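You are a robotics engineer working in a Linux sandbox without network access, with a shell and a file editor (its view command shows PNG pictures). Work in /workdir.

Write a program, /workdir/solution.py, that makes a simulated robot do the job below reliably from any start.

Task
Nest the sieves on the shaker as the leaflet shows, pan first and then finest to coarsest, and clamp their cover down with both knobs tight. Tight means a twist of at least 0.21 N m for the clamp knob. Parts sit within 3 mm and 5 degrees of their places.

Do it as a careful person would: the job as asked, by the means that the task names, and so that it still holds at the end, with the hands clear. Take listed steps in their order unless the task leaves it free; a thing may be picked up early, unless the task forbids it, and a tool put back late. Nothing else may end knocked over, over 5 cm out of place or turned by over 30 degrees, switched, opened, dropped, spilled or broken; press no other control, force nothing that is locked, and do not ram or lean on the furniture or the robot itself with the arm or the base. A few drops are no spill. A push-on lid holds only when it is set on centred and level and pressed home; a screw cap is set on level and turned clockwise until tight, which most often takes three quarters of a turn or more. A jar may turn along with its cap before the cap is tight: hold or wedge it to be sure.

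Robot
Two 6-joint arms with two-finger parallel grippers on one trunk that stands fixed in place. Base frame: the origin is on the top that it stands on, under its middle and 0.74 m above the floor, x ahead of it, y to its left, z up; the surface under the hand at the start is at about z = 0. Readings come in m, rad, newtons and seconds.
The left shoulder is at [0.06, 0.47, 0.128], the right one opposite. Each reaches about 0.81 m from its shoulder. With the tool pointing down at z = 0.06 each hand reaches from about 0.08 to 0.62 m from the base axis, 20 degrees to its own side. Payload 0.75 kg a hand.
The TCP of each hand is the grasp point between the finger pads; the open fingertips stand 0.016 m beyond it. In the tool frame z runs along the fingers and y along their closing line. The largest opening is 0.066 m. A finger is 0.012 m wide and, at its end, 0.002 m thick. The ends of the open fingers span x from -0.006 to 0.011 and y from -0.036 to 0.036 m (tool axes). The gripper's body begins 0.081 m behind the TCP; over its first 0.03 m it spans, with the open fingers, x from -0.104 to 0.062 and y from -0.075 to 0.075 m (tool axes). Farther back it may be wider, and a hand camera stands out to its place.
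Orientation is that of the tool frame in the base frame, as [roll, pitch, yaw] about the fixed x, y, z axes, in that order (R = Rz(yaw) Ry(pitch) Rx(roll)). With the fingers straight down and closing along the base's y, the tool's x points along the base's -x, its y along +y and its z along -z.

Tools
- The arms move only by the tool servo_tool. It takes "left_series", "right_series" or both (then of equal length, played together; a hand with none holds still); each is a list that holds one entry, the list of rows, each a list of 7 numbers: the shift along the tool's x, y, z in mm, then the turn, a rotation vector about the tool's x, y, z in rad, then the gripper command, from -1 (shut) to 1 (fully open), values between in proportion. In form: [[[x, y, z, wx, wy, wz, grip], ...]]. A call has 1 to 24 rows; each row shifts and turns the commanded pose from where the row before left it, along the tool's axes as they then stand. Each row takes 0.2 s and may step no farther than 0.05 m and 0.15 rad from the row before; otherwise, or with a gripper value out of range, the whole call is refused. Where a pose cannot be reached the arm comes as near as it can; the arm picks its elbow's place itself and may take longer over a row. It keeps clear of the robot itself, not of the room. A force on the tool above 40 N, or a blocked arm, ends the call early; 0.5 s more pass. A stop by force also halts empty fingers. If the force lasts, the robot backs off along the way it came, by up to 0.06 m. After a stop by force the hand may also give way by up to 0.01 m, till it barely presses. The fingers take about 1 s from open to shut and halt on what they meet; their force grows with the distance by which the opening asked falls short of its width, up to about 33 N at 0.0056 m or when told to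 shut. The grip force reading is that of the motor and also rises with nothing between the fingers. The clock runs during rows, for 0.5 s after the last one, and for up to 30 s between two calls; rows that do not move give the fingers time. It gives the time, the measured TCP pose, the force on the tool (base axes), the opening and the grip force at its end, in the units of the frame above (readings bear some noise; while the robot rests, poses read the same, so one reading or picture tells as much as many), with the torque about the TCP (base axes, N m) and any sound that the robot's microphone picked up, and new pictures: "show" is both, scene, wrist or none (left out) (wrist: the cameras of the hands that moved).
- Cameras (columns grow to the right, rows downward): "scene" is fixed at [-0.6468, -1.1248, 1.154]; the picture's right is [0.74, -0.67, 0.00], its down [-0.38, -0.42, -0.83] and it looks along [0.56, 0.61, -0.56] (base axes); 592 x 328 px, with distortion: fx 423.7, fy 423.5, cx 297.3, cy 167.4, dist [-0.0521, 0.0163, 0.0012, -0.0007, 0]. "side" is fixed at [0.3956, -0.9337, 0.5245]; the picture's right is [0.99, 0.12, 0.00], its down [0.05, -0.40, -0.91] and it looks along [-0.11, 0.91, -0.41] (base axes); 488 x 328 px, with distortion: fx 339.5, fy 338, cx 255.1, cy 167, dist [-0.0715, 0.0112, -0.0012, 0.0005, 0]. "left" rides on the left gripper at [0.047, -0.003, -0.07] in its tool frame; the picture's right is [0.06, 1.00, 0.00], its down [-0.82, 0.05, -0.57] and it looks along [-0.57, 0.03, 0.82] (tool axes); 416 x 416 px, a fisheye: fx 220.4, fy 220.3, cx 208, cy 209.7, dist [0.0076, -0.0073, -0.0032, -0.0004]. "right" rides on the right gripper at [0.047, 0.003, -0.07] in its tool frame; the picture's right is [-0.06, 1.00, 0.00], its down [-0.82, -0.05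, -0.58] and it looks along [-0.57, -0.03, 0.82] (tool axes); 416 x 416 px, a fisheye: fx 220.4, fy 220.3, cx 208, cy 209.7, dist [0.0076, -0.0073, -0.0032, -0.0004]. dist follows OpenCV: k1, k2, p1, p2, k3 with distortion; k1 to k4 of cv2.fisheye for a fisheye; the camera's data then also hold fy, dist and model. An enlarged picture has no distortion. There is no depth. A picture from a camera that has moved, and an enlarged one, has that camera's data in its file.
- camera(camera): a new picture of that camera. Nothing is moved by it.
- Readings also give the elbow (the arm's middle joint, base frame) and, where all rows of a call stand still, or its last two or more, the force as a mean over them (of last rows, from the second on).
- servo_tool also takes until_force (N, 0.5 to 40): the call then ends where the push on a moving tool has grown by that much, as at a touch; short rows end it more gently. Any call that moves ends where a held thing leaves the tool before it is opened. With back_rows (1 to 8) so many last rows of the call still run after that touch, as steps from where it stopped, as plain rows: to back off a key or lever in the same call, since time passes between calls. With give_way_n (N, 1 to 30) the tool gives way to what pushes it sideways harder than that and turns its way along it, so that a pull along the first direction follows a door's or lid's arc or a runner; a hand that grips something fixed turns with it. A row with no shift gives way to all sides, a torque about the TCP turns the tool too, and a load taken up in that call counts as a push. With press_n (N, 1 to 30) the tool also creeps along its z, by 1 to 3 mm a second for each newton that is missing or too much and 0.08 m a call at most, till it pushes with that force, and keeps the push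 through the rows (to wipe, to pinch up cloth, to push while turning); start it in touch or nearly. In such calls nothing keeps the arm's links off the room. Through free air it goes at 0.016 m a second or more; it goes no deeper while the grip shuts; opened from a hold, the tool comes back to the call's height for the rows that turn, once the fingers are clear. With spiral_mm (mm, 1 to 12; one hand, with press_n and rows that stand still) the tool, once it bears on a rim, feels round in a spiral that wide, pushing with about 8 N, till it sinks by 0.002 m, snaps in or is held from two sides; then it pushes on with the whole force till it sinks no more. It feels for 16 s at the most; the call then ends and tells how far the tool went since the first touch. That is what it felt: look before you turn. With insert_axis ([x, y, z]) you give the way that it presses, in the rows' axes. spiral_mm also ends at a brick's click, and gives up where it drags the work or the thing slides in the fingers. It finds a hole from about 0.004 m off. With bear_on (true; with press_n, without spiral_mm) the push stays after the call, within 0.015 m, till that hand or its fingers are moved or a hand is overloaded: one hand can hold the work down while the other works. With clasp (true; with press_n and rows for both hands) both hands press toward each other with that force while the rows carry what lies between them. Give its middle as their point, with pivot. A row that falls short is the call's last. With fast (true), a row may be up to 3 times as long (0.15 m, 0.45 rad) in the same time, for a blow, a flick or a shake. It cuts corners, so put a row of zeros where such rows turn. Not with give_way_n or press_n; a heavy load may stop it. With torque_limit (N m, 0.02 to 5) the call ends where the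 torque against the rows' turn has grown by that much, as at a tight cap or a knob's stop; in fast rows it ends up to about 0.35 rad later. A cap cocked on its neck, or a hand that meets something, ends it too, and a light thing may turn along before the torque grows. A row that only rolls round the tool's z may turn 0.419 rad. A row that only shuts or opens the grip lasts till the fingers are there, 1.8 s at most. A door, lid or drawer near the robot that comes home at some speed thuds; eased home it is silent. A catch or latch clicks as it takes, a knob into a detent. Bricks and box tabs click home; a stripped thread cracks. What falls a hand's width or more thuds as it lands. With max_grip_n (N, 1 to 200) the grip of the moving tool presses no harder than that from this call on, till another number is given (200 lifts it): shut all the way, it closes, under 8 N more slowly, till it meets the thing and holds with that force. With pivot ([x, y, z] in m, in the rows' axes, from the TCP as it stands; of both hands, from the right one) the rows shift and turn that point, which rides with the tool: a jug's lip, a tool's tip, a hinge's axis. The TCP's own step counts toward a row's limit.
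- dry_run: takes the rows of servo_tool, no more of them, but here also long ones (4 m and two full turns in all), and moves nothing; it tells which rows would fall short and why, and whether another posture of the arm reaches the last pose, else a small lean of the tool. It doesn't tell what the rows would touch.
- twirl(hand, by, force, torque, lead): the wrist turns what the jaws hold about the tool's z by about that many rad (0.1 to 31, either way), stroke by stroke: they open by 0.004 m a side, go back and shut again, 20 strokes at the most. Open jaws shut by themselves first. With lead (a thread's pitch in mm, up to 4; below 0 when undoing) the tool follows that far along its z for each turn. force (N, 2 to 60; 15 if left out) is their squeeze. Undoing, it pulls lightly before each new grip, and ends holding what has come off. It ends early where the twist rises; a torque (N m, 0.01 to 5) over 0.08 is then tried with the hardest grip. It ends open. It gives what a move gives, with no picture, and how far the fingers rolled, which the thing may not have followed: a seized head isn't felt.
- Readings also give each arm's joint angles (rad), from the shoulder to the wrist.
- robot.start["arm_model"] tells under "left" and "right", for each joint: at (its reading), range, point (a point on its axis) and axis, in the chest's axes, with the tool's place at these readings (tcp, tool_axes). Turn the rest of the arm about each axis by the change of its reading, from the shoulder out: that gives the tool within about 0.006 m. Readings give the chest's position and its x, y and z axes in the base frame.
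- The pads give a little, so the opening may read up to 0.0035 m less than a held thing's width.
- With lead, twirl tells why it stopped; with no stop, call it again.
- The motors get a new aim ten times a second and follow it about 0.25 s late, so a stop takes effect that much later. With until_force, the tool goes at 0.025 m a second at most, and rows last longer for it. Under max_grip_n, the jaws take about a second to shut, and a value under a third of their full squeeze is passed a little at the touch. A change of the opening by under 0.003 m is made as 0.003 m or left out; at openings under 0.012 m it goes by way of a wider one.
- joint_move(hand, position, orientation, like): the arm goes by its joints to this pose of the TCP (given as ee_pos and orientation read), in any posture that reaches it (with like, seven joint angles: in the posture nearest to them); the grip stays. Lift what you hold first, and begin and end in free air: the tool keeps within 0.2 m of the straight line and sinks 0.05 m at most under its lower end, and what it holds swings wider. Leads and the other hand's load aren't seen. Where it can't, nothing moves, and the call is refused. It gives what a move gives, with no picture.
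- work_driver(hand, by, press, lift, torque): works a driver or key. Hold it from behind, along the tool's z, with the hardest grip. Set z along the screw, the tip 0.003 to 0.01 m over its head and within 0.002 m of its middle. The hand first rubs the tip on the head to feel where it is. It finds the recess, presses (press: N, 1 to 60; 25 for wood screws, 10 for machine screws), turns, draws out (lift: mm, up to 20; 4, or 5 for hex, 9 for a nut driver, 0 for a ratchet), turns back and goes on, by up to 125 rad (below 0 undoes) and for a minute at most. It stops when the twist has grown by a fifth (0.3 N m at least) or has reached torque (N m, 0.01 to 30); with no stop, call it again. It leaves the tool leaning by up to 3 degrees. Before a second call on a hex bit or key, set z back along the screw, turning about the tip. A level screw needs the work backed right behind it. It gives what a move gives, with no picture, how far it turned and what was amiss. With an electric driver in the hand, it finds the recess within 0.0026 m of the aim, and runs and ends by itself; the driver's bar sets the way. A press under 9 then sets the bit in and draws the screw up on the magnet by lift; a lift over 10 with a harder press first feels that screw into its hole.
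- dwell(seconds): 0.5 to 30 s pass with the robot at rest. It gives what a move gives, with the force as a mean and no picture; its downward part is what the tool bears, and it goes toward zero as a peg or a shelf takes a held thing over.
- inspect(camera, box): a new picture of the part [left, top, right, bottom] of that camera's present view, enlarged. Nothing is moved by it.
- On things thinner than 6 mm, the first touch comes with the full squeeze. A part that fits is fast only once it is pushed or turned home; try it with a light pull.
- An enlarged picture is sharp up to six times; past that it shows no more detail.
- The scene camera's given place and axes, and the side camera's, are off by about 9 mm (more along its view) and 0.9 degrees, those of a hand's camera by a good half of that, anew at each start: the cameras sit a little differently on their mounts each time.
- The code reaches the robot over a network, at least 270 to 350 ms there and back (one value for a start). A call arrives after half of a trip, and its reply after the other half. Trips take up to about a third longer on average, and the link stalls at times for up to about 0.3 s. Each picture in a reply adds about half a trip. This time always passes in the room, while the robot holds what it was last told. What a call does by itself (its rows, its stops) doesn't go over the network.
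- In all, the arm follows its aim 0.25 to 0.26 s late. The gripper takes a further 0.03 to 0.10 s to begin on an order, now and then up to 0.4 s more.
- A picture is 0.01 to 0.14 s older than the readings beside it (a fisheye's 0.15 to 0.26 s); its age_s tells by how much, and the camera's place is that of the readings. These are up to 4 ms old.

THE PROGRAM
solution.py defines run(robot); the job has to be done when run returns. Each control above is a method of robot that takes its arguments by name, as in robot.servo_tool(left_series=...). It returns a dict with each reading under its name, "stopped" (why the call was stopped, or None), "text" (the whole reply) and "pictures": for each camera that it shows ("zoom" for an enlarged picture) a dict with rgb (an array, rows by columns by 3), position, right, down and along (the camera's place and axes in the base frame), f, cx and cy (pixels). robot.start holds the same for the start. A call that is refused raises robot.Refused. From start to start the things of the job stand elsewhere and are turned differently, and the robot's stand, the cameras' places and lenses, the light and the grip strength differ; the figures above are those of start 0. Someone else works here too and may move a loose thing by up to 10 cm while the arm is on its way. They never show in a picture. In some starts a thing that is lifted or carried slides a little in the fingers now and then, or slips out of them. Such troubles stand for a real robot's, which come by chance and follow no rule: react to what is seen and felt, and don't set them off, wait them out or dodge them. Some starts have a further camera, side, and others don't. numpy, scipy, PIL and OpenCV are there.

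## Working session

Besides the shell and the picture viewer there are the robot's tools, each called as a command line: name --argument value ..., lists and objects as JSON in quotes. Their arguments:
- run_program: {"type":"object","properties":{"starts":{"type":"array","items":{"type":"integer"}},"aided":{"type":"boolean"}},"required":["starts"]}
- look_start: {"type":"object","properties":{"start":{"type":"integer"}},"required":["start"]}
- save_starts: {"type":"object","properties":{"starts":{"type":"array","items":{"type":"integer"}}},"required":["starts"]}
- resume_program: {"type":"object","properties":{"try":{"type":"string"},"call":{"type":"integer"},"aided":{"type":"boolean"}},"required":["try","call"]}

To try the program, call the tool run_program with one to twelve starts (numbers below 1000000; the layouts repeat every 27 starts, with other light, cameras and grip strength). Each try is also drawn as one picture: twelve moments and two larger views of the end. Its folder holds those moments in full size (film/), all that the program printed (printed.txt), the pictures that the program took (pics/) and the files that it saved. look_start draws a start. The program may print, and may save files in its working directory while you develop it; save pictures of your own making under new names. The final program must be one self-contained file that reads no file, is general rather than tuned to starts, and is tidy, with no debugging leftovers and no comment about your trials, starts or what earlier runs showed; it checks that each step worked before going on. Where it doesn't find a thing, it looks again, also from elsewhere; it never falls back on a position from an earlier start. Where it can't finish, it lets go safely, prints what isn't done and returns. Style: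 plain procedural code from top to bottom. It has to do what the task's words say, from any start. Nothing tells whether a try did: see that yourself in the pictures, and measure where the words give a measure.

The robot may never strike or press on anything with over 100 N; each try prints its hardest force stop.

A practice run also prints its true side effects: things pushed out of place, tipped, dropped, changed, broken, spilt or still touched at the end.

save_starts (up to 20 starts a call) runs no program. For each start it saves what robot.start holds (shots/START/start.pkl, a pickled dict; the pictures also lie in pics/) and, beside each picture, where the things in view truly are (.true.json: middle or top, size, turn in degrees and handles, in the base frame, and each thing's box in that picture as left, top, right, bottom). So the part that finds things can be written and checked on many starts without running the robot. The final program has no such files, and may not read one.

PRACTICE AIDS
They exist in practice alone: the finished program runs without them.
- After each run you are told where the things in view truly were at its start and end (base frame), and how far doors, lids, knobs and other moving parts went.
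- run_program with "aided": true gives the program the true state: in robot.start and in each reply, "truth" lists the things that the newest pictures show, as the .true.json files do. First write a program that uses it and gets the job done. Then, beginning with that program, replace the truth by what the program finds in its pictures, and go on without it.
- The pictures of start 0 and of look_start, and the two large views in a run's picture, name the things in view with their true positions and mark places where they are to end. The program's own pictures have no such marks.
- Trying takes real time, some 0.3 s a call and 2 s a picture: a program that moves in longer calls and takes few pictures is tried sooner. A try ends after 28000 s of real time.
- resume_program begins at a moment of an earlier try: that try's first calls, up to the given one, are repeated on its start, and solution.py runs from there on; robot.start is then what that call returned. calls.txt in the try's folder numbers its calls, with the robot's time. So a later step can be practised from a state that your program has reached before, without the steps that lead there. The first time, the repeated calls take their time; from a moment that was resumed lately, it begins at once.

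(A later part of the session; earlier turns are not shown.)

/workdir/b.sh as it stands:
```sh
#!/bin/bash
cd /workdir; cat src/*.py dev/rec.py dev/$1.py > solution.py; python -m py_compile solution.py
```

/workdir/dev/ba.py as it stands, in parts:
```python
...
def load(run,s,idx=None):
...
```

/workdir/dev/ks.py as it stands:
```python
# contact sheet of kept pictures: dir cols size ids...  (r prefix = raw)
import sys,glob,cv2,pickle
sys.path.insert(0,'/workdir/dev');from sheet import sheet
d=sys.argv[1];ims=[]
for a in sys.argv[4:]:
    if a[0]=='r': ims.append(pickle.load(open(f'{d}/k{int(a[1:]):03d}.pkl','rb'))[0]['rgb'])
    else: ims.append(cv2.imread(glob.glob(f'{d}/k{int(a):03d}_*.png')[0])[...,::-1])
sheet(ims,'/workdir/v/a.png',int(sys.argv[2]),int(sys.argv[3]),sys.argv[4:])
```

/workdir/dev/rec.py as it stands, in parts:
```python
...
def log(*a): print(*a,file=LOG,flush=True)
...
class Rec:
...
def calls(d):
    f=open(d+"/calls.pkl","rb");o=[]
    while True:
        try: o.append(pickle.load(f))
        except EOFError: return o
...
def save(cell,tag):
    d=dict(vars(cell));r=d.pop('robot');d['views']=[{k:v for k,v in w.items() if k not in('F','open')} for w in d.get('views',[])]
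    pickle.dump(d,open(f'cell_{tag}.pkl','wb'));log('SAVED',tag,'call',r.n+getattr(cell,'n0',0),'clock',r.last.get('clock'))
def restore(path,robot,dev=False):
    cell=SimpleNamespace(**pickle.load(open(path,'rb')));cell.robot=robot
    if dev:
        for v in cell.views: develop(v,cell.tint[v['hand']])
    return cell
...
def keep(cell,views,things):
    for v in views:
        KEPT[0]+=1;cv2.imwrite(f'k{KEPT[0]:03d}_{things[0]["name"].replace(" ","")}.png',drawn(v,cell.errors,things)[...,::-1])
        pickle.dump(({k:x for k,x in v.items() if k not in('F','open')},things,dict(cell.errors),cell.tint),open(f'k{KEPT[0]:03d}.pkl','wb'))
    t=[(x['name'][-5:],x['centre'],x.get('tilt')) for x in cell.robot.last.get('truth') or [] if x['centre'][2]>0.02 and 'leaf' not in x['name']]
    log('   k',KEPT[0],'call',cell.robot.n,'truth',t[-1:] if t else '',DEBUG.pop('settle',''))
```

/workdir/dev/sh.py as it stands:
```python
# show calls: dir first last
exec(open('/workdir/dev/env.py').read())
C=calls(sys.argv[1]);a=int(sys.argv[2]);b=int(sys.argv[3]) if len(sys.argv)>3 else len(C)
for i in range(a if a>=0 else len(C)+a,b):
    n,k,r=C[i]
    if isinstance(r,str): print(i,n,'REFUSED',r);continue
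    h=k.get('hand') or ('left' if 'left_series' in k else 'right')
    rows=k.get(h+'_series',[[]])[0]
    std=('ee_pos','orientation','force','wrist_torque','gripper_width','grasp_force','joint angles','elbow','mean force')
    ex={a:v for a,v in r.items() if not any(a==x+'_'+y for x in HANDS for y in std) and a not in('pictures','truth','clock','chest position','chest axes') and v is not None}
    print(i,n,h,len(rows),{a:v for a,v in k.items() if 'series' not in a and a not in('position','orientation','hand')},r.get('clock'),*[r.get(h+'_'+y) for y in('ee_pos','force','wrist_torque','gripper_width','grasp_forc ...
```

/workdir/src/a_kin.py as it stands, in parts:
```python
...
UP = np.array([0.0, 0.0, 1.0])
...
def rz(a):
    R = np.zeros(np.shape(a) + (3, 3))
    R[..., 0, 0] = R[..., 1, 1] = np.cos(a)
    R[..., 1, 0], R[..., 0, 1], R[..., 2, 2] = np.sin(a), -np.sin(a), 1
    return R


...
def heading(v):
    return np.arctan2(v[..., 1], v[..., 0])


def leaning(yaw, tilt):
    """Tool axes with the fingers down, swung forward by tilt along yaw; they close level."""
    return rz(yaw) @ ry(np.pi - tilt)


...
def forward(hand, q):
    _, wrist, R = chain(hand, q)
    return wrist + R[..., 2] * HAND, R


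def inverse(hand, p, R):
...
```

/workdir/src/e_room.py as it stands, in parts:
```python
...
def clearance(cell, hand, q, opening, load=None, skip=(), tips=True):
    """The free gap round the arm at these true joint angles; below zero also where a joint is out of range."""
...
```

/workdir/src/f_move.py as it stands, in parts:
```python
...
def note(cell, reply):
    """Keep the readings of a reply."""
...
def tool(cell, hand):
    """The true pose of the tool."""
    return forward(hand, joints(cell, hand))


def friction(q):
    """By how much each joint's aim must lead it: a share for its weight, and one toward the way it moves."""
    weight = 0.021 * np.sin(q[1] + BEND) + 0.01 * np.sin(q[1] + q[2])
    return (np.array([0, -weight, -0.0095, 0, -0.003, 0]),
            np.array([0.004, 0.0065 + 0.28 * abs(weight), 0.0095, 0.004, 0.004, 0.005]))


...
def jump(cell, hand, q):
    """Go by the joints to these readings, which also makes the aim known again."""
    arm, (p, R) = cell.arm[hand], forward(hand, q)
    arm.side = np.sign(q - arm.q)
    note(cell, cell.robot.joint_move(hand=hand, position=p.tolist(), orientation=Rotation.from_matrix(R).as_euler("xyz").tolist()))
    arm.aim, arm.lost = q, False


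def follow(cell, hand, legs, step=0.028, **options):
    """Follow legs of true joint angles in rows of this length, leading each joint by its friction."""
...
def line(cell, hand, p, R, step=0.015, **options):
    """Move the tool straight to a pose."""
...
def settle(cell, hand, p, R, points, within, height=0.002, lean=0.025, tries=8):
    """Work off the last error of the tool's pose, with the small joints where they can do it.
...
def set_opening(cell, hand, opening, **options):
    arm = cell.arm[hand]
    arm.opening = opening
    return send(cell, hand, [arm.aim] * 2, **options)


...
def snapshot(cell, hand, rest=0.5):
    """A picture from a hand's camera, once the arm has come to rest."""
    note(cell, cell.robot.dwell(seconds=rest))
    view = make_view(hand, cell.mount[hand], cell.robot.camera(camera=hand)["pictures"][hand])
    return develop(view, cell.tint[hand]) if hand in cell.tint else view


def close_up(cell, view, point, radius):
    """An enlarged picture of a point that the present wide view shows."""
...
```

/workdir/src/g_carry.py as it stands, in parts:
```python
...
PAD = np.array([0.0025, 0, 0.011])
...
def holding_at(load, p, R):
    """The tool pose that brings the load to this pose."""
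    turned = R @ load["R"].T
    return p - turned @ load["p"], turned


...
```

View /workdir/v/a.png

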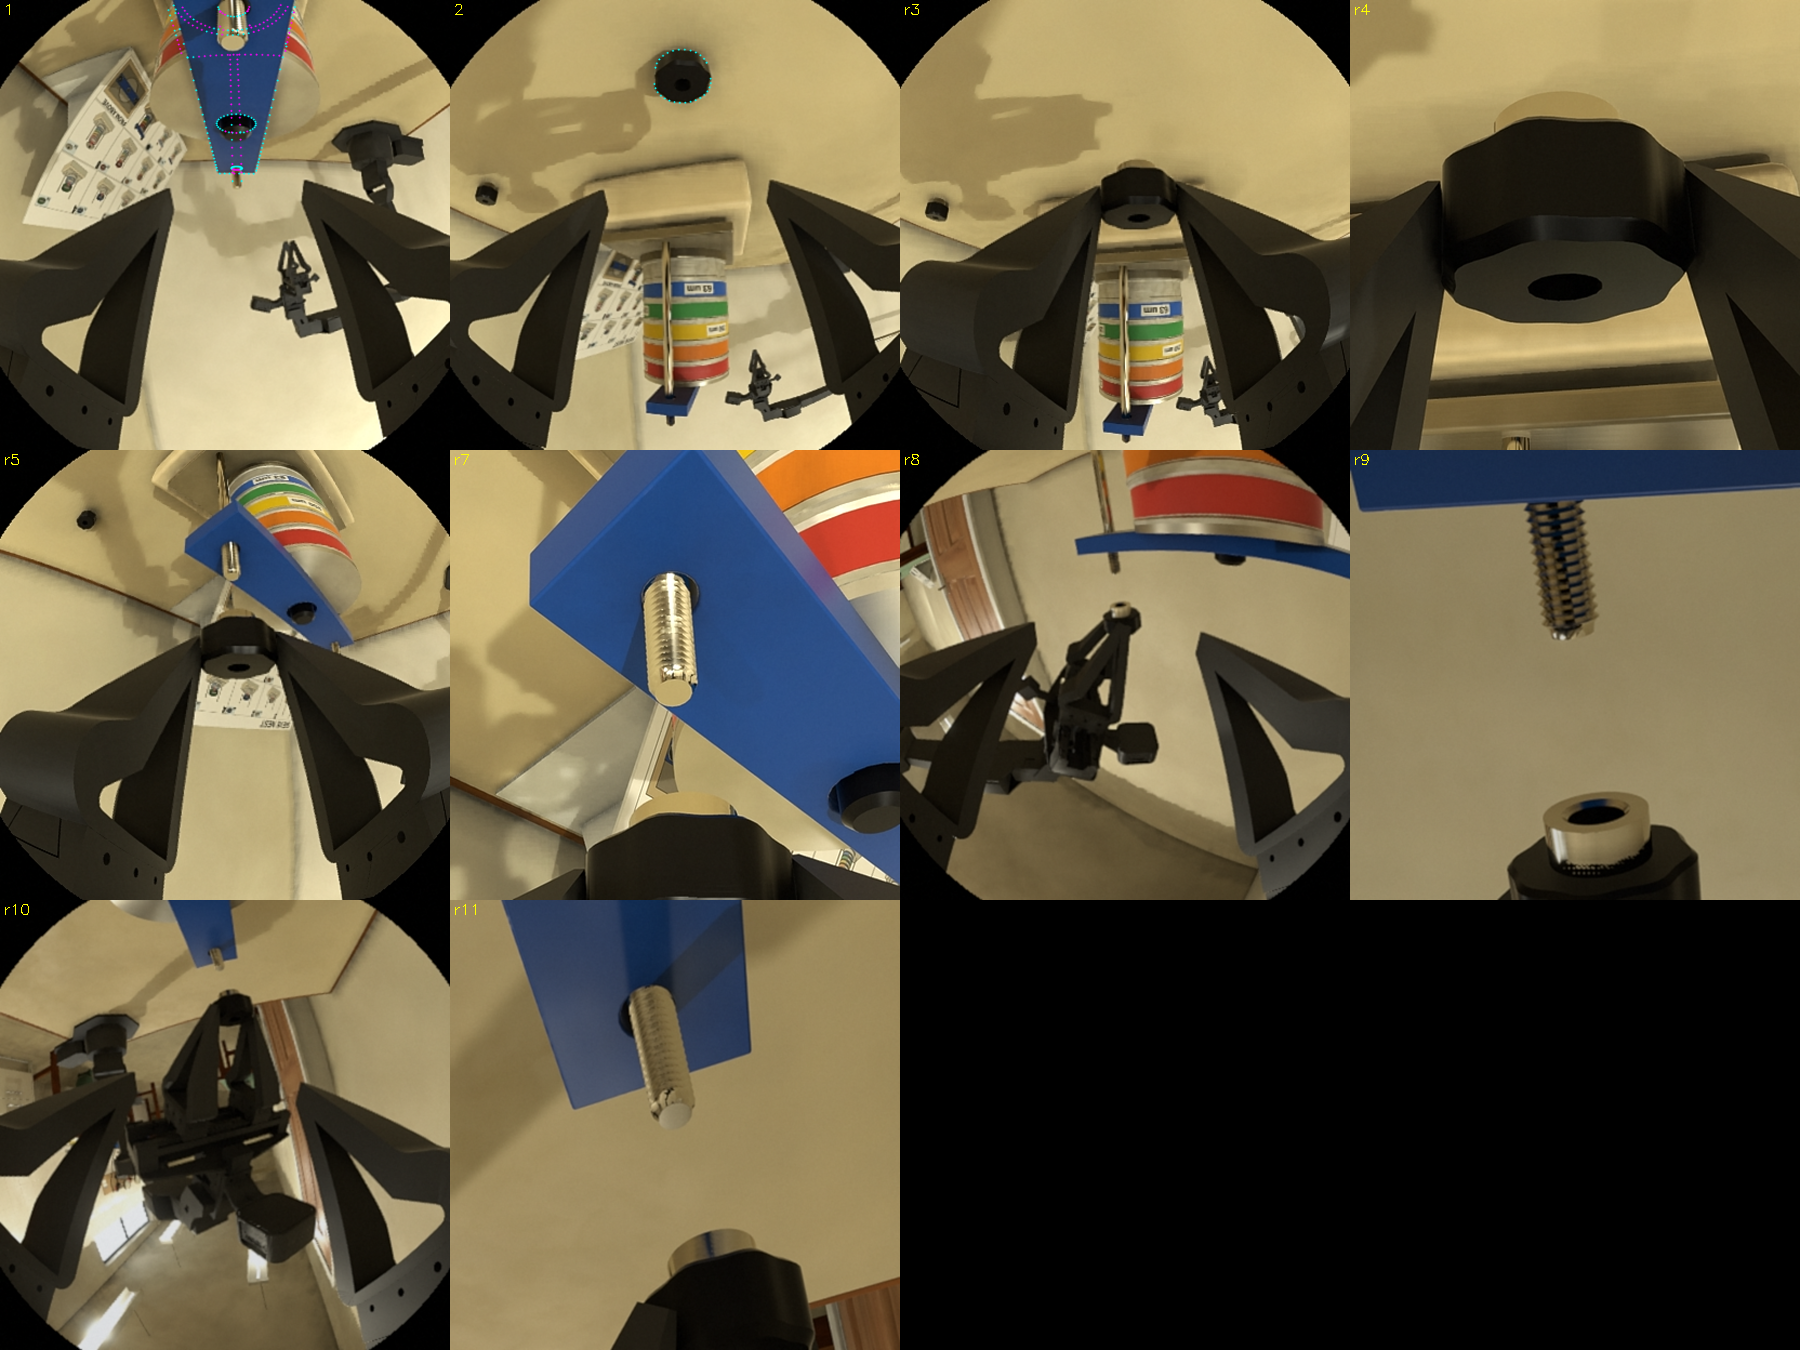

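```bash
cd /workdir; python dev/sh.py runs/023_start0 6 28 | cut -c1-200; cat > dev/t32.py <<'E'
exec(open('/workdir/dev/env.py').read())
cell=restore('runs/023_start0/cell_knobup.pkl',None);h='right'
C=calls('runs/023_start0')
for i in range(7,27):
    n,k,r=C[i]
    if 'right_joint angles' in r:
        note(cell,r);p,R=tool(cell,h);print(i,n,p+R@PAD,cell.arm[h].q)
print(cell.arm[h].aim,cell.arm[h].side,cell.arm[h].load)
E
python dev/t32.py
```

```text
6 servo_tool right 19 {} 672.8 [0.3108, -0.4771, 0.2955] [5.4, -0.2, 4.3] [0.01, -0.1, 0.13] 0.066 0.0 {"right joints allow a turn about the tool's z of": [2.967, -2.967]}
7 servo_tool right 16 {} 677.0 [0.3845, -0.1704, 0.0886] [0.6, -0.3, 3.5] [-0.08, 0.1, 0.04] 0.066 0.1 {"right joints allow a turn about the tool's z of": [4.363, -1.571]}
8 dwell right 0 {'seconds': 0.5} 678.4 [0.3847, -0.1704, 0.0878] [1.3, -0.3, 4.4] [-0.08, 0.12, 0.04] 0.066 0.0 {}
9 camera right 0 {'camera': 'right'} None None None None None None {'taken': ''}
10 servo_tool right 5 {} 680.7 [0.3855, -0.1692, 0.0538] [0.3, 1.8, 3.0] [-0.04, 0.11, 0.03] 0.05 0.1 {"right joints allow a turn about the tool's z of": [4.538, -1.396]}
11 servo_tool right 4 {} 682.4 [0.3834, -0.1736, 0.0456] [-0.4, 1.1, 3.1] [0.02, 0.1, 0.07] 0.05 0.0 {"right joints allow a turn about the tool's z of": [4.538, -1.396]}
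12 servo_tool right 4 {} 684.1 [0.3827, -0.1735, 0.0434] [-7.2, -3.5, 0.6] [0.05, -0.12, -0.03] 0.05 0.0 {"right joints allow a turn about the tool's z of": [4.538, -1.571]}
13 servo_tool right 3 {} 685.5 [0.3859, -0.1677, 0.0306] [1.2, 0.8, 3.8] [-0.05, 0.08, 0.07] 0.05 0.0 {"right joints allow a turn about the tool's z of": [4.712, -1.396]}
14 servo_tool right 4 {} 687.1 [0.3846, -0.1714, 0.0221] [0.3, -0.8, 2.6] [0.07, 0.09, 0.11] 0.05 0.0 {"right joints allow a turn about the tool's z of": [4.538, -1.396]}
15 servo_tool right 4 {} 688.8 [0.3807, -0.1737, 0.0197] [-0.4, 0.4, 1.3] [0.02, -0.12, -0.04] 0.05 0.1 {"right joints allow a turn about the tool's z of": [4.538, -1.396]}
16 servo_tool right 4 {} 690.4 [0.3832, -0.1726, 0.0204] [-1.0, -1.0, 1.9] [0.08, 0.12, 0.09] 0.05 0.1 {"right joints allow a turn about the tool's z of": [4.538, -1.396]}
17 servo_tool right 2 {} 692.1 [0.3831, -0.1723, 0.0205] [-3.4, -1.1, 1.8] [0.07, -0.15, 0.02] 0.0286 33.6 {"right joints allow a turn about the tool's z of": [4.538, -1.396]}
18 servo_tool right 5 {} 694.0 [0.3892, -0.1709, 0.0653] [0.1, 0.5, -6.4] [0.03, -0.06, -0.01] 0.0286 33.0 {"right joints allow a turn about the tool's z of": [4.538, -1.571]}
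19 dwell right 0 {'seconds': 0.5} 695.3 [0.3895, -0.1711, 0.0655] [0.4, 1.0, -6.2] [0.08, -0.13, -0.04] 0.0286 33.3 {}
20 camera right 0 {'camera': 'right'} None None None None None None {'taken': ''}
21 dwell right 0 {'seconds': 0.5} 697.1 [0.3897, -0.1712, 0.0663] [0.5, 0.2, -5.7] [0.04, -0.06, -0.05] 0.0286 33.2 {}
22 camera right 0 {'camera': 'right'} None None None None None None {'taken': ''}
23 inspect right 0 {'camera': 'right', 'box': [162, 127, 282, 247]} None None None None None None {'3.21 times; it has an f, cx and cy of its own': ''}
24 servo_tool right 15 {} 702.4 [0.4357, -0.051, 0.2815] [-9.4, -9.1, -6.2] [0.04, -0.06, -0.08] 0.0286 32.9 {"right joints allow a turn about the tool's z of": [3.142, -2.967]}
25 dwell right 0 {'seconds': 0.5} 703.8 [0.436, -0.0506, 0.2817] [-10.2, -9.1, -6.9] [0.1, -0.14, -0.1] 0.0286 32.9 {}
26 camera right 0 {'camera': 'right'} None None None None None None {'taken': ''}
27 inspect right 0 {'camera': 'right', 'box': [154, 62, 274, 182]} None None None None None None {'2.71 times; it has an f, cx and cy of its own': ''}
7 servo_tool [ 0.4036 -0.1624  0.0855] [ 0.5454  0.1821  1.9354  0.6729  0.7829 -1.386 ]
8 dwell [ 0.4038 -0.1625  0.0847] [ 0.5447  0.1833  1.9376  0.6777  0.7791 -1.3898]
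10 servo_tool [ 0.4058 -0.1633  0.0493] [ 0.5396  0.2529  1.9775  0.7795  0.7038 -1.529 ]
11 servo_tool [ 0.4037 -0.1679  0.0408] [ 0.5394  0.2591  1.9941  0.7704  0.6871 -1.5201]
12 servo_tool [ 0.4029 -0.1676  0.0385] [ 0.5387  0.2677  1.9877  0.7654  0.6985 -1.5211]
13 servo_tool [ 0.4069 -0.1633  0.0251] [ 0.5387  0.3057  1.9982  0.8622  0.6544 -1.6311]
14 servo_tool [ 0.4054 -0.167   0.0163] [ 0.5382  0.3197  2.0021  0.843   0.6482 -1.6163]
15 servo_tool [ 0.4013 -0.1691  0.0137] [ 0.5371  0.3199  2.0084  0.8339  0.6585 -1.5994]
16 servo_tool [ 0.404  -0.1683  0.0145] [ 0.5373  0.3201  2.0083  0.846   0.6464 -1.6148]
17 servo_tool [ 0.4039 -0.168   0.0145] [ 0.5367  0.3206  2.0085  0.8517  0.6477 -1.616 ]
18 servo_tool [ 0.4093 -0.1645  0.0613] [ 0.5342  0.2321  1.9608  0.7459  0.7245 -1.4845]
19 dwell [ 0.4096 -0.1647  0.0616] [ 0.5336  0.2322  1.9593  0.7436  0.7261 -1.486 ]
21 dwell [ 0.4098 -0.1648  0.0624] [ 0.5333  0.2301  1.9598  0.7436  0.7255 -1.4854]
24 servo_tool [ 0.4441 -0.0364  0.2802] [ 0.8493  0.3613  1.0009 -0.0285  1.2109 -0.0764]
25 dwell [ 0.4444 -0.036   0.2804] [ 0.8489  0.3637  0.9964 -0.0272  1.213  -0.0772]
[ 0.8425  0.3728  0.9844 -0.0244  1.2188 -0.0884] [-1.  1. -1.  1.  1. -1.] {'name': 'knob 1', 'p': array([0.0108, 0.    , 0.0229]), 'R': array([[-0.1422, -0.8067, -0.5736],
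       [-0.9848,  0.1736,  0.    ],
       [ 0.0996,  0.5649, -0.8192]])}
```

```bash
cd /workdir; cat > dev/e29.py <<'E'
def run(robot):
    robot=Rec(robot);cell=restore('../023_start0/cell_knobup.pkl',robot);cell.n0=400;note(cell,robot.start)
    sh=cell.things['shaker'];hand='right';arm=cell.arm[hand];R=cell.goal;rod=sh['p']+sh['R']@[0,-0.08,0]
    jump(cell,hand,arm.q+friction(arm.q)[0])
    def where(t=''):
        p,T=tool(cell,hand);K=T@arm.load['R']
        log(t,((p+T@arm.load['p']-rod)*1e3).round(1),'lean',np.degrees(K[:2,2]).round(1),'yaw %.1f'%np.degrees(heading(T[:,2])),arm.force,arm.torque,arm.width,[(x['centre'],x['yaw'],x.get('tilt')) for x in robot.last.get('truth') or [] if 'knob' in x['name'] and x['centre'][2]>0.1])
    p,T=tool(cell,hand);yaw=np.radians(np.arange(-90,180,5));Rs=rz(yaw-heading(T[:,2]))@R
    g=[clearance(cell,hand,inverse(hand,*holding_at(arm.load,rod+0.245*UP,r)),0.045,tips=False) for r in Rs];log([(int(round(np.degrees(a))),round(float(x),3)) for a,x in zip(yaw,g) if x>0])
    top=max(a for a,x in zip(yaw,g) if x>0.008);R=rz(top-heading(T[:,2]))@R
    line(cell,hand,*holding_at(arm.load,rod+0.252*UP,R),0.01);where('up')
    line(cell,hand,*holding_at(arm.load,rod+0.244*UP,R),0.003);settle(cell,hand,*holding_at(arm.load,rod+0.244*UP,R),arm.load['p'][None],0.001,lean=0.015);where('settled')
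    v=snapshot(cell,hand);keep(cell,[v,close_up(cell,v,rod+0.245*UP,0.025)],[sh])
    ax=forward(hand,arm.aim)[1].T@-UP
    r=note(cell,robot.servo_tool(right_series=[[[0,0,0,0,0,0,-1]]*5],press_n=6,spiral_mm=5,insert_axis=ax.tolist()))
    log([l for l in r['text'].split('\n') if not l.startswith(('left','right_','chest','truth'))]);where('spiral')
    v=snapshot(cell,hand);keep(cell,[v,close_up(cell,v,rod+0.245*UP,0.025)],[sh]);where('rest')
    save(cell,'knobon')
    for k in range(4):
        ax=tool(cell,hand)[1].T@-UP
        r=note(cell,robot.servo_tool(right_series=[[[0,0,0,*(ax*0.1).tolist(),-1]]*4],press_n=6,insert_axis=ax.tolist(),pivot=arm.load['p'].tolist()))
        log([l for l in r['text'].split('\n') if not l.startswith(('left','right_','chest','truth'))]);v=snapshot(cell,hand);where('turn')
    keep(cell,[v,close_up(cell,v,rod+0.245*UP,0.025)],[sh])
E
./b.sh e29
```

```text
(no output)
```

resume_program --try "023_start0" --call 399 --aided true

```text
start 0: the program ran to its end; ended at 754 s after 25 calls; force stops 0; side effects: nest knob1 is still touched; picture: runs/024_start0/film.png
truly, at the start (base frame, m): catch pan middle [0.436, -0.324, 0.015], turned 111.0 degrees; nesting sieve middle [0.24, 0.456, 0.015], turned 79.0 degrees; nesting sieve middle [0.224, -0.197, 0.015], turned 163.0 degrees; nesting sieve middle [0.428, 0.247, 0.015], turned -105.0 degrees; nesting sieve middle [0.233, -0.393, 0.015], turned 3.0 degrees; nesting sieve middle [0.201, 0.254, 0.015], turned -22.0 degrees; nest cover middle [0.467, 0.433, 0.015], turned -65.0 degrees; clamp bar middle [0.21, 0.064, 0.006], turned 113.0 degrees; clamp knob middle [0.635, -0.11, 0.011], turned -145.0 degrees; clamp knob middle [0.39, -0.17, 0.011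], turned 71.0 degrees
truly, at the end (base frame, m): catch pan middle [0.435, 0.039, 0.082], turned 161.0 degrees; nesting sieve middle [0.434, 0.039, 0.104], turned -29.0 degrees; nesting sieve middle [0.434, 0.039, 0.126], turned 60.0 degrees; nesting sieve middle [0.434, 0.039, 0.148], turned -54.0 degrees; nesting sieve middle [0.435, 0.039, 0.17], turned 113.0 degrees; nesting sieve middle [0.435, 0.04, 0.192], turned 66.0 degrees; nest cover middle [0.435, 0.041, 0.217], turned -164.0 degrees; clamp bar middle [0.435, 0.04, 0.217], turned 90.0 degrees; clamp knob middle [0.635, -0.11, 0.011], turned -145.0 degrees; clamp knob middle [0.435, -0.04, 0.24], turned -15.0 degrees; leaflet middle [0.679, 0.36, 0.133], turned -90.0 degrees
```

```bash
cd /workdir; cat runs/024_start0/log.txt | cut -c1-600; tail runs/024_start0/printed.txt; python dev/ks.py runs/024_start0 3 450 r1 r3 r5 r2 r4 r6
```

```text
[(5, 0.042), (10, 0.042), (15, 0.042), (20, 0.042), (25, 0.042), (30, 0.042), (35, 0.042), (40, 0.042), (45, 0.042), (50, 0.042), (55, 0.042), (60, 0.042), (65, 0.042), (70, 0.042), (75, 0.042), (80, 0.042), (85, 0.042), (90, 0.042), (95, 0.042)]
up [ -0.5  -0.8 253.8] lean [-0.1  0. ] yaw 94.5 [-12.1  -9.4  -7. ] [-0.02 -0.11 -0.15] 0.0286 [([0.434, -0.043, 0.264], 85.0, 1)]
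settled [  0.1  -0.6 244.3] lean [-0.4 -0.2] yaw 94.4 [16.1 12.8  6.7] [-0.21  0.08 -0.03] 0.0286 [([0.435, -0.042, 0.255], 86.0, 0)]
   k 2 call 8 truth [(' knob', [0.435, -0.042, 0.255], 0)] [1.1, '', 1.2, '', 0.6]
['clock: 736.5', "right joints allow a turn about the tool's z of: [4.014, -1.92]", 'the right tool went since the first touch: [-0.0001, 0.0017, -0.0011]']
spiral [  0.    3.9 229.2] lean [-1.7 -3.3] yaw 93.5 [ 1.8  5.4 14.2] [-0.12  0.17  0.07] 0.0269 [([0.435, -0.04, 0.241], 74.0, 0)]
   k 4 call 12 truth [(' knob', [0.435, -0.04, 0.241], 0)] 
rest [  0.    3.9 229.2] lean [-1.7 -3.3] yaw 93.5 [ 1.5  4.8 15.1] [-0.07  0.32  0.1 ] 0.0269 [([0.435, -0.04, 0.241], 74.0, 0)]
SAVED knobon call 412 clock None
['clock: 740.5', "right joints allow a turn about the tool's z of: [3.665, -2.269]"]
turn [  0.5   3.7 228.9] lean [-2.4 -2.6] yaw 71.3 [ 2.3  6.  11.1] [0.11 0.58 0.14] 0.0269 [([0.435, -0.04, 0.241], 51.0, 0)]
['clock: 744.0', "right joints allow a turn about the tool's z of: [3.142, -2.967]"]
turn [  1.2   3.4 228.5] lean [-3.7 -2.1] yaw 49.1 [1.  4.  8.1] [0.15 0.41 0.1 ] 0.0269 [([0.435, -0.04, 0.241], 28.0, 0)]
['clock: 747.5', "right joints allow a turn about the tool's z of: [2.443, -3.491]"]
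turn [  2.    2.8 228.5] lean [-5.3 -1.4] yaw 27.7 [-3.1 -2.5  8.5] [0.54 0.03 0.23] 0.0269 [([0.435, -0.04, 0.24], 7.0, 0)]
['clock: 751.2', "right joints allow a turn about the tool's z of: [2.094, -3.84]"]
turn [  2.3   1.9 228.6] lean [-6.   0.9] yaw 5.7 [-4.5 -5.3 12. ] [0.66 0.06 0.25] 0.0269 [([0.435, -0.04, 0.24], -15.0, 0)]
   k 6 call 25 truth [(' knob', [0.435, -0.04, 0.24], 0)] 
```

View /workdir/v/a.png

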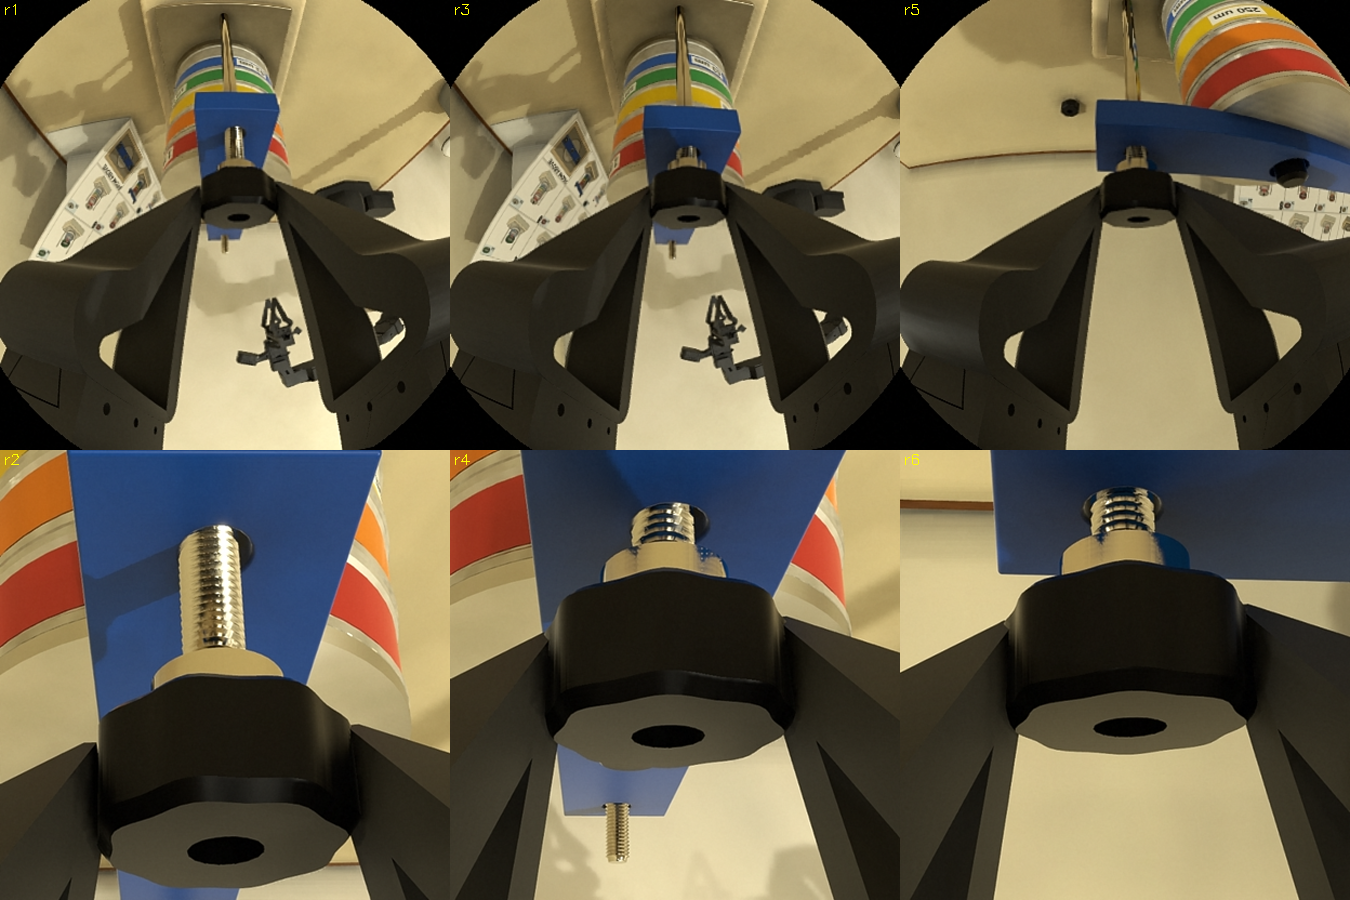

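```bash
cd /workdir; cat > dev/e30.py <<'E'
def run(robot):
    robot=Rec(robot);cell=restore('../024_start0/cell_knobon.pkl',robot);cell.n0=424;note(cell,robot.start)
    sh=cell.things['shaker'];hand='right';arm=cell.arm[hand];rod=sh['p']+sh['R']@[0,-0.08,0]
    def where(t=''):
        p,T=tool(cell,hand)
        log(t,robot.n,((p+T@PAD-rod)*1e3).round(1),'yaw %.1f'%np.degrees(heading(T[:,2])),'lag',((arm.aim-arm.q-friction(arm.q)[0])*1e3).round(),arm.force,arm.torque,arm.width,[(x['centre'][2],x['yaw']) for x in robot.last.get('truth') or [] if 'knob' in x['name'] and x['centre'][2]>0.1],[k for k in robot.last if 'sound' in k or 'heard' in k])
    robot.servo_tool(right_series=[[[0,0,0,0,0,0,0.5]]*2]);note(cell,robot.last);arm.opening=0.05;arm.load=None
    jump(cell,hand,arm.q+friction(arm.q)[0]);where('free')
    def arc(a,b,z):
        R=leaning(np.radians(np.linspace(a,b,30)),np.radians(35));return inverse(hand,rod+z*UP-R@PAD,R)
    for k in range(24):
        z=0.2425-0.0003*k;arm.opening=0.05
        set_opening(cell,hand,0.05)
        follow(cell,hand,[arc(5,95,z)],0.036);where('back')
        set_opening(cell,hand,0)
        ok=follow(cell,hand,[arc(95,5,z)],0.036,torque_limit=0.4);where('turn')
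        if not ok: log(robot.last['text']);break
    v=snapshot(cell,hand);keep(cell,[v,close_up(cell,v,rod+0.235*UP,0.025)],[sh]);where('end')
E
./b.sh e30
```

```text
(no output)
```

resume_program --try "024_start0" --call 424 --aided true

```text
start 0: the program ran to its end; ended at 1010 s after 101 calls; force stops 0; side effects: nest knob1 is still touched; picture: runs/025_start0/film.png
truly, at the start (base frame, m): catch pan middle [0.436, -0.324, 0.015], turned 111.0 degrees; nesting sieve middle [0.24, 0.456, 0.015], turned 79.0 degrees; nesting sieve middle [0.224, -0.197, 0.015], turned 163.0 degrees; nesting sieve middle [0.428, 0.247, 0.015], turned -105.0 degrees; nesting sieve middle [0.233, -0.393, 0.015], turned 3.0 degrees; nesting sieve middle [0.201, 0.254, 0.015], turned -22.0 degrees; nest cover middle [0.467, 0.433, 0.015], turned -65.0 degrees; clamp bar middle [0.21, 0.064, 0.006], turned 113.0 degrees; clamp knob middle [0.635, -0.11, 0.011], turned -145.0 degrees; clamp knob middle [0.39, -0.17, 0.011], turned 71.0 degrees
truly, at the end (base frame, m): catch pan middle [0.435, 0.039, 0.082], turned 161.0 degrees; nesting sieve middle [0.434, 0.039, 0.104], turned -29.0 degrees; nesting sieve middle [0.434, 0.039, 0.126], turned 60.0 degrees; nesting sieve middle [0.434, 0.039, 0.148], turned -54.0 degrees; nesting sieve middle [0.435, 0.039, 0.17], turned 113.0 degrees; nesting sieve middle [0.435, 0.04, 0.192], turned 66.0 degrees; nest cover middle [0.435, 0.041, 0.217], turned -164.0 degrees; clamp bar middle [0.436, 0.041, 0.218], turned 90.0 degrees; clamp knob middle [0.635, -0.11, 0.011], turned -145.0 degrees; clamp knob middle [0.435, -0.04, 0.233], turned -17.0 degrees; leaflet middle [0.679, 0.36, 0.133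], turned -90.0 degrees
```

```bash
cd /workdir; cat runs/025_start0/log.txt | cut -c1-300 | grep -v '^left\|^chest\|^truth'; tail runs/025_start0/printed.txt
```

```text
free 2 [  5.6  -3.9 230.6] yaw 2.8 lag [ 0.  2. -2. -2.  6. -1.] [3.7 4.8 1.1] [-0.03  0.09  0.03] 0.0496 [(0.24, -15.0)] []
back 4 [ -0.1  -0.9 244.1] yaw 94.2 lag [ -5.  22. -18.  10.  10.  -4.] [-12.5  -9.1  -6.6] [-0.02 -0.1  -0.15] 0.0496 [(0.24, -15.0)] []
turn 6 [ -3.4   2.  242.8] yaw 6.1 lag [ -0.  21. -20. -12.  11.   8.] [ -9.  -13.6  -0.2] [0.07 0.09 0.18] 0.0269 [(0.24, -106.0)] []
back 8 [  0.8  -0.9 243.5] yaw 94.4 lag [-4. 16. -9.  9.  5. -9.] [-13.1  -9.2  -6.2] [ 0.   -0.08 -0.11] 0.0496 [(0.24, -106.0)] []
turn 10 [ -2.8   2.1 243.3] yaw 6.1 lag [ -2.  23. -25.  -4.  18.   0.] [ -6.4 -12.1   0.2] [-0.04  0.24  0.14] 0.0269 [(0.24, 164.0)] []
back 12 [  0.9  -1.5 243.2] yaw 94.0 lag [ -2.  24. -25.   7.  16.  -2.] [-12.1  -9.4  -6.3] [-0.05 -0.12 -0.12] 0.0496 [(0.24, 163.0)] []
turn 14 [ -3.7   2.1 242.9] yaw 5.9 lag [ -1.  18. -14. -10.   5.   7.] [ -9.2 -13.2  -2.1] [-0.07 -0.14  0.17] 0.0269 [(0.239, 74.0)] []
back 16 [  0.7  -1.7 243.5] yaw 94.4 lag [ -2.  19. -14.   7.   6.  -5.] [-12.2  -9.8  -6. ] [ 0.01 -0.08 -0.12] 0.0496 [(0.239, 73.0)] []
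turn 18 [ -3.7   1.8 243.2] yaw 6.2 lag [ -1.  23. -20. -11.  10.   6.] [ -8.1 -12.8  -2.3] [-0.04  0.1   0.18] 0.0269 [(0.239, -16.0)] []
back 20 [  0.8  -0.9 242.7] yaw 94.5 lag [-3. 16. -9.  6.  5. -6.] [-13.3  -8.9  -7.4] [-0.03 -0.09 -0.14] 0.0496 [(0.239, -16.0)] []
turn 22 [ -2.8   2.  242.3] yaw 5.9 lag [ -0.  19. -15.  -9.   9.   3.] [ -6.2 -12.   -0.8] [-0.04  0.3   0.12] 0.0269 [(0.239, -106.0)] []
back 24 [  1.3  -1.6 243.3] yaw 94.1 lag [-3. 18. -8. 10.  5. -9.] [-11.7 -10.2  -5.7] [-0.08 -0.06 -0.12] 0.0496 [(0.239, -106.0)] []
turn 26 [ -3.3   2.1 242.8] yaw 6.3 lag [ -0.  23. -20. -11.  13.   9.] [ -7.  -11.   -5.9] [-0.13  0.09  0.17] 0.0269 [(0.239, 164.0)] []
back 28 [  0.   -1.6 242.4] yaw 94.2 lag [ -4.  24. -21.  10.  11.  -3.] [-12.6 -10.1  -5.9] [-0.04 -0.09 -0.14] 0.0496 [(0.239, 164.0)] []
turn 30 [ -3.3   2.2 241.5] yaw 5.7 lag [ -0.  15.  -7. -12.   1.   9.] [ -9.3 -13.5  -0.6] [0.13 0.14 0.21] 0.0269 [(0.238, 74.0)] []
back 32 [ -0.1  -1.8 242.3] yaw 94.4 lag [ -3.  22. -18.   9.   7.  -6.] [-12.6 -10.   -6.5] [-0.04 -0.07 -0.13] 0.0496 [(0.238, 73.0)] []
turn 34 [ -3.3   1.8 242. ] yaw 6.2 lag [  0.  22. -17. -12.  10.   9.] [ -7.1 -12.6  -1.1] [-0.02 -0.01  0.18] 0.0269 [(0.238, -16.0)] []
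back 36 [  1.2  -2.2 243. ] yaw 94.4 lag [ -1.  16.  -4.   9.  -1. -12.] [-11.7  -9.   -6.8] [-0.04 -0.05 -0.08] 0.0496 [(0.238, -16.0)] []
turn 38 [ -3.6   1.9 242.5] yaw 6.1 lag [ -2.  23. -18.  -8.  10.   5.] [ -7.9 -11.2  -1.3] [-0.04  0.24  0.17] 0.0269 [(0.238, -107.0)] []
back 40 [  0.6  -1.  242. ] yaw 94.4 lag [ -3.  18. -10.   8.   5.  -1.] [-13.   -9.1  -6.6] [-0.02 -0.09 -0.14] 0.0496 [(0.238, -107.0)] []
turn 42 [ -2.9   2.2 241.6] yaw 5.8 lag [-1. 16. -7. -9.  3.  3.] [ -6.7 -10.6  -1. ] [ 0.09 -0.08  0.22] 0.0269 [(0.237, 163.0)] []
back 44 [  1.3  -2.4 242.4] yaw 94.1 lag [ -1.  21. -13.   8.   6. -10.] [-12.1  -9.6  -5.8] [-0.02 -0.08 -0.15] 0.0496 [(0.237, 163.0)] []
turn 46 [ -4.    2.  240.9] yaw 6.1 lag [ -1.  21. -17. -12.   8.   9.] [ -8.2 -12.8  -6.9] [-0.05  0.25  0.17] 0.0269 [(0.237, 73.0)] []
back 48 [  0.8  -1.5 242. ] yaw 94.0 lag [ -4.  19.  -9.  12.   5. -13.] [-12.4  -9.5  -6.3] [-0.05 -0.1  -0.16] 0.0496 [(0.237, 73.0)] []
turn 50 [ -3.3   2.2 241. ] yaw 5.9 lag [ -1.  17.  -9. -11.   3.   5.] [ -8.7 -13.4  -0.6] [-0.01  0.28  0.15] 0.0269 [(0.237, -17.0)] []
back 52 [  1.6  -1.4 241.8] yaw 94.4 lag [-1. 13.  0.  7. -1. -8.] [-12.9  -9.6  -6. ] [-0.02 -0.05 -0.12] 0.0496 [(0.237, -17.0)] []
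turn 54 [ -3.5   2.3 241.4] yaw 5.7 lag [ -1.  14.  -1. -11.  -4.   7.] [ -8.5 -14.2  -2.4] [0.05 0.06 0.14] 0.0269 [(0.236, -107.0)] []
back 56 [  1.3  -1.2 241.6] yaw 94.2 lag [ -3.  13.   3.  12.  -3. -15.] [-12.   -9.4  -5.7] [-0.01 -0.07 -0.11] 0.0496 [(0.236, -107.0)] []
turn 58 [ -3.1   2.3 240.4] yaw 5.8 lag [ -0.  15.  -4. -11.   0.   8.] [ -9.  -13.8  -6.6] [0.24 0.01 0.16] 0.0269 [(0.236, 163.0)] []
back 60 [  1.7  -1.9 241.7] yaw 94.1 lag [ -1.  17.  -5.   9.   3. -10.] [-11.7 -10.   -5.1] [-0.09 -0.08 -0.13] 0.0496 [(0.236, 163.0)] []
turn 62 [ -3.8   2.  241.6] yaw 6.2 lag [ -1.  19.  -8. -13.   2.  10.] [ -7.6 -12.8  -1.5] [0.14 0.24 0.2 ] 0.0269 [(0.236, 73.0)] []
back 64 [  1.6  -2.3 241.1] yaw 94.4 lag [ -0.  15.  -1.   9.  -3. -12.] [-11.5 -10.9  -6.2] [-0.04 -0.08 -0.12] 0.0496 [(0.236, 73.0)] []
turn 66 [ -4.3   2.1 241.1] yaw 5.8 lag [ -1.  13.   6. -17. -11.  10.] [-11.  -15.5  -0.1] [0.2  0.   0.16] 0.0269 [(0.235, -17.0)] []
back 68 [  1.4  -1.7 240.6] yaw 94.0 lag [-3. 18. -7. 11.  4. -7.] [-11.4  -9.2  -6.5] [-0.07 -0.07 -0.12] 0.0496 [(0.235, -17.0)] []
turn 70 [ -3.4   2.1 240.4] yaw 6.2 lag [  0.  18.  -8. -14.   3.  12.] [ -8.8 -13.    0.2] [0.02 0.27 0.22] 0.0269 [(0.235, -107.0)] []
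back 72 [  1.1  -1.4 240.9] yaw 94.1 lag [ -3.  17.  -3.  11.   1. -13.] [-12.4  -9.8  -5.7] [-0.05 -0.06 -0.11] 0.0496 [(0.235, -107.0)] []
turn 74 [ -3.3   2.  240.4] yaw 6.0 lag [  0.  17.  -4. -13.  -0.  10.] [ -8.3 -13.4  -6.1] [0.   0.24 0.14] 0.0269 [(0.235, 163.0)] []
back 76 [  2.4  -1.7 240.2] yaw 94.1 lag [  0.  15.  -2.   7.   3. -11.] [-12.3  -9.   -7.1] [-0.05 -0.05 -0.13] 0.0496 [(0.235, 163.0)] []
turn 78 [ -3.7   2.  240.5] yaw 6.2 lag [ -0.  19.  -7. -14.   2.  11.] [ -7.7 -13.2  -0.8] [-0.02  0.24  0.19] 0.0269 [(0.234, 73.0)] []
back 80 [  2.7  -1.8 239.7] yaw 94.4 lag [ 1. 12.  3.  5. -1. -7.] [-12.5  -9.1  -5.4] [-0.06 -0.05 -0.15] 0.0496 [(0.234, 73.0)] []
turn 82 [ -3.7   2.1 240.1] yaw 6.1 lag [  1.  15.   2. -17.  -5.  13.] [-10.3 -15.3   0.1] [0.17 0.18 0.18] 0.0269 [(0.234, -17.0)] []
back 84 [  1.5  -2.3 239. ] yaw 94.6 lag [-0. 14. -2.  8. -3. -9.] [-12.5  -9.1  -5.5] [-0.08 -0.1  -0.13] 0.0496 [(0.234, -17.0)] []
turn 86 [ -3.8   2.3 238.7] yaw 6.1 lag [  1.  13.   2. -19.  -6.  14.] [ -9.9 -14.7  -3.3] [ 0.29 -0.05  0.21] 0.0269 [(0.234, -107.0)] []
back 88 [  2.1  -2.6 240.1] yaw 94.6 lag [ 2. 14.  1.  3. -4. -8.] [-12.4  -9.4  -6.1] [ 0.   -0.1  -0.13] 0.0496 [(0.234, -108.0)] []
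turn 90 [ -4.3   2.1 239.6] yaw 6.0 lag [ -1.  15.   2. -16.  -8.  10.] [-11.6 -14.3  -2. ] [ 0.11 -0.05  0.2 ] 0.0269 [(0.234, 162.0)] []
back 92 [  1.8  -2.4 239.9] yaw 94.5 lag [  1.  15.  -0.   5.  -3. -11.] [-11.8  -9.   -5.2] [-0.03 -0.07 -0.12] 0.0496 [(0.234, 162.0)] []
turn 94 [ -3.9   2.  239.8] yaw 6.1 lag [ -1.  18.  -3. -14.  -2.  10.] [ -8.7 -13.6  -1.9] [0.08 0.23 0.2 ] 0.0269 [(0.233, 73.0)] []
back 96 [  2.1  -2.6 239.1] yaw 94.7 lag [  2.  12.   5.   5.  -8. -11.] [-12.8 -10.5  -6.5] [ 0.   -0.07 -0.11] 0.0496 [(0.233, 72.0)] []
turn 98 [ -4.6   2.4 238.9] yaw 5.8 lag [ -1.  12.   9. -18. -14.  14.] [-10.8 -15.3  -2.4] [0.28 0.09 0.21] 0.0269 [(0.233, -17.0)] []
   k 2 call 101 truth [(' knob', [0.435, -0.04, 0.233], 0)] 
end 101 [ -4.7   2.3 238.9] yaw 5.8 lag [ -1.  12.   8. -17. -13.  13.] [ -8.3 -10.5  -0.4] [0.24 0.12 0.19] 0.0269 [(0.233, -17.0)] []
```

```bash
cd /workdir; cat > dev/e31.py <<'E'
def run(robot):
    robot=Rec(robot);cell=restore('../024_start0/cell_knobon.pkl',robot);cell.n0=522;note(cell,robot.start)
    sh=cell.things['shaker'];hand='right';arm=cell.arm[hand];rod=sh['p']+sh['R']@[0,-0.08,0]
    def where(t=''):
        p,T=tool(cell,hand)
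        log(t,robot.n,((p+T@PAD-rod)*1e3).round(1),'yaw %.1f'%np.degrees(heading(T[:,2])),'lag',((arm.aim-arm.q-friction(arm.q)[0])*1e3).round(),arm.force,arm.torque,arm.width,[(x['centre'][2],x['yaw'],x.get('tilt')) for x in robot.last.get('truth') or [] if ('knob' in x['name'] or 'bar' in x['name']) and x['centre'][2]>0.1],[l for l in robot.last['text'].split('\n') if not l.startswith(('left','right','chest','truth','clock'))])
    robot.servo_tool(right_series=[[[0,0,0,0,0,0,0.5]]*2]);note(cell,robot.last);arm.opening=0.05;arm.load=None
    jump(cell,hand,arm.q+friction(arm.q)[0]);where('free')
    def arc(a,b,z):
        R=leaning(np.radians(np.linspace(a,b,30)),np.radians(35));return inverse(hand,rod+z*UP-R@PAD,R)
    for k in range(10):
        z=0.234;arm.opening=0.05
        set_opening(cell,hand,0.05)
        follow(cell,hand,[arc(5,95,z)],0.036);where('back')
        set_opening(cell,hand,0)
        for a in (95,65,35):
            follow(cell,hand,[arc(a,a-30,z)],0.036);where('   turn')
    v=snapshot(cell,hand);keep(cell,[v,close_up(cell,v,rod+0.235*UP,0.025)],[sh]);where('end')
E
./b.sh e31
```

```text
(no output)
```

resume_program --try "025_start0" --call 522 --aided true

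```text
start 0: the program ran to its end; ended at 1136 s after 65 calls; force stops 1, the hardest at 46 N; side effects: none; picture: runs/026_start0/film.png
truly, at the start (base frame, m): catch pan middle [0.436, -0.324, 0.015], turned 111.0 degrees; nesting sieve middle [0.24, 0.456, 0.015], turned 79.0 degrees; nesting sieve middle [0.224, -0.197, 0.015], turned 163.0 degrees; nesting sieve middle [0.428, 0.247, 0.015], turned -105.0 degrees; nesting sieve middle [0.233, -0.393, 0.015], turned 3.0 degrees; nesting sieve middle [0.201, 0.254, 0.015], turned -22.0 degrees; nest cover middle [0.467, 0.433, 0.015], turned -65.0 degrees; clamp bar middle [0.21, 0.064, 0.006], turned 113.0 degrees; clamp knob middle [0.635, -0.11, 0.011], turned -145.0 degrees; clamp knob middle [0.39, -0.17, 0.011], turned 71.0 degrees
truly, at the end (base frame, m): catch pan middle [0.435, 0.039, 0.082], turned 161.0 degrees; nesting sieve middle [0.434, 0.039, 0.104], turned -29.0 degrees; nesting sieve middle [0.434, 0.039, 0.126], turned 60.0 degrees; nesting sieve middle [0.434, 0.039, 0.148], turned -54.0 degrees; nesting sieve middle [0.435, 0.04, 0.17], turned 113.0 degrees; nesting sieve middle [0.435, 0.041, 0.192], turned 66.0 degrees; nest cover middle [0.435, 0.041, 0.216], turned -164.0 degrees; clamp bar middle [0.436, 0.04, 0.222], turned 90.0 degrees; clamp knob middle [0.635, -0.11, 0.011], turned -145.0 degrees; clamp knob middle [0.435, -0.04, 0.23], turned -7.0 degrees; leaflet middle [0.679, 0.36, 0.133], turned -90.0 degrees
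```

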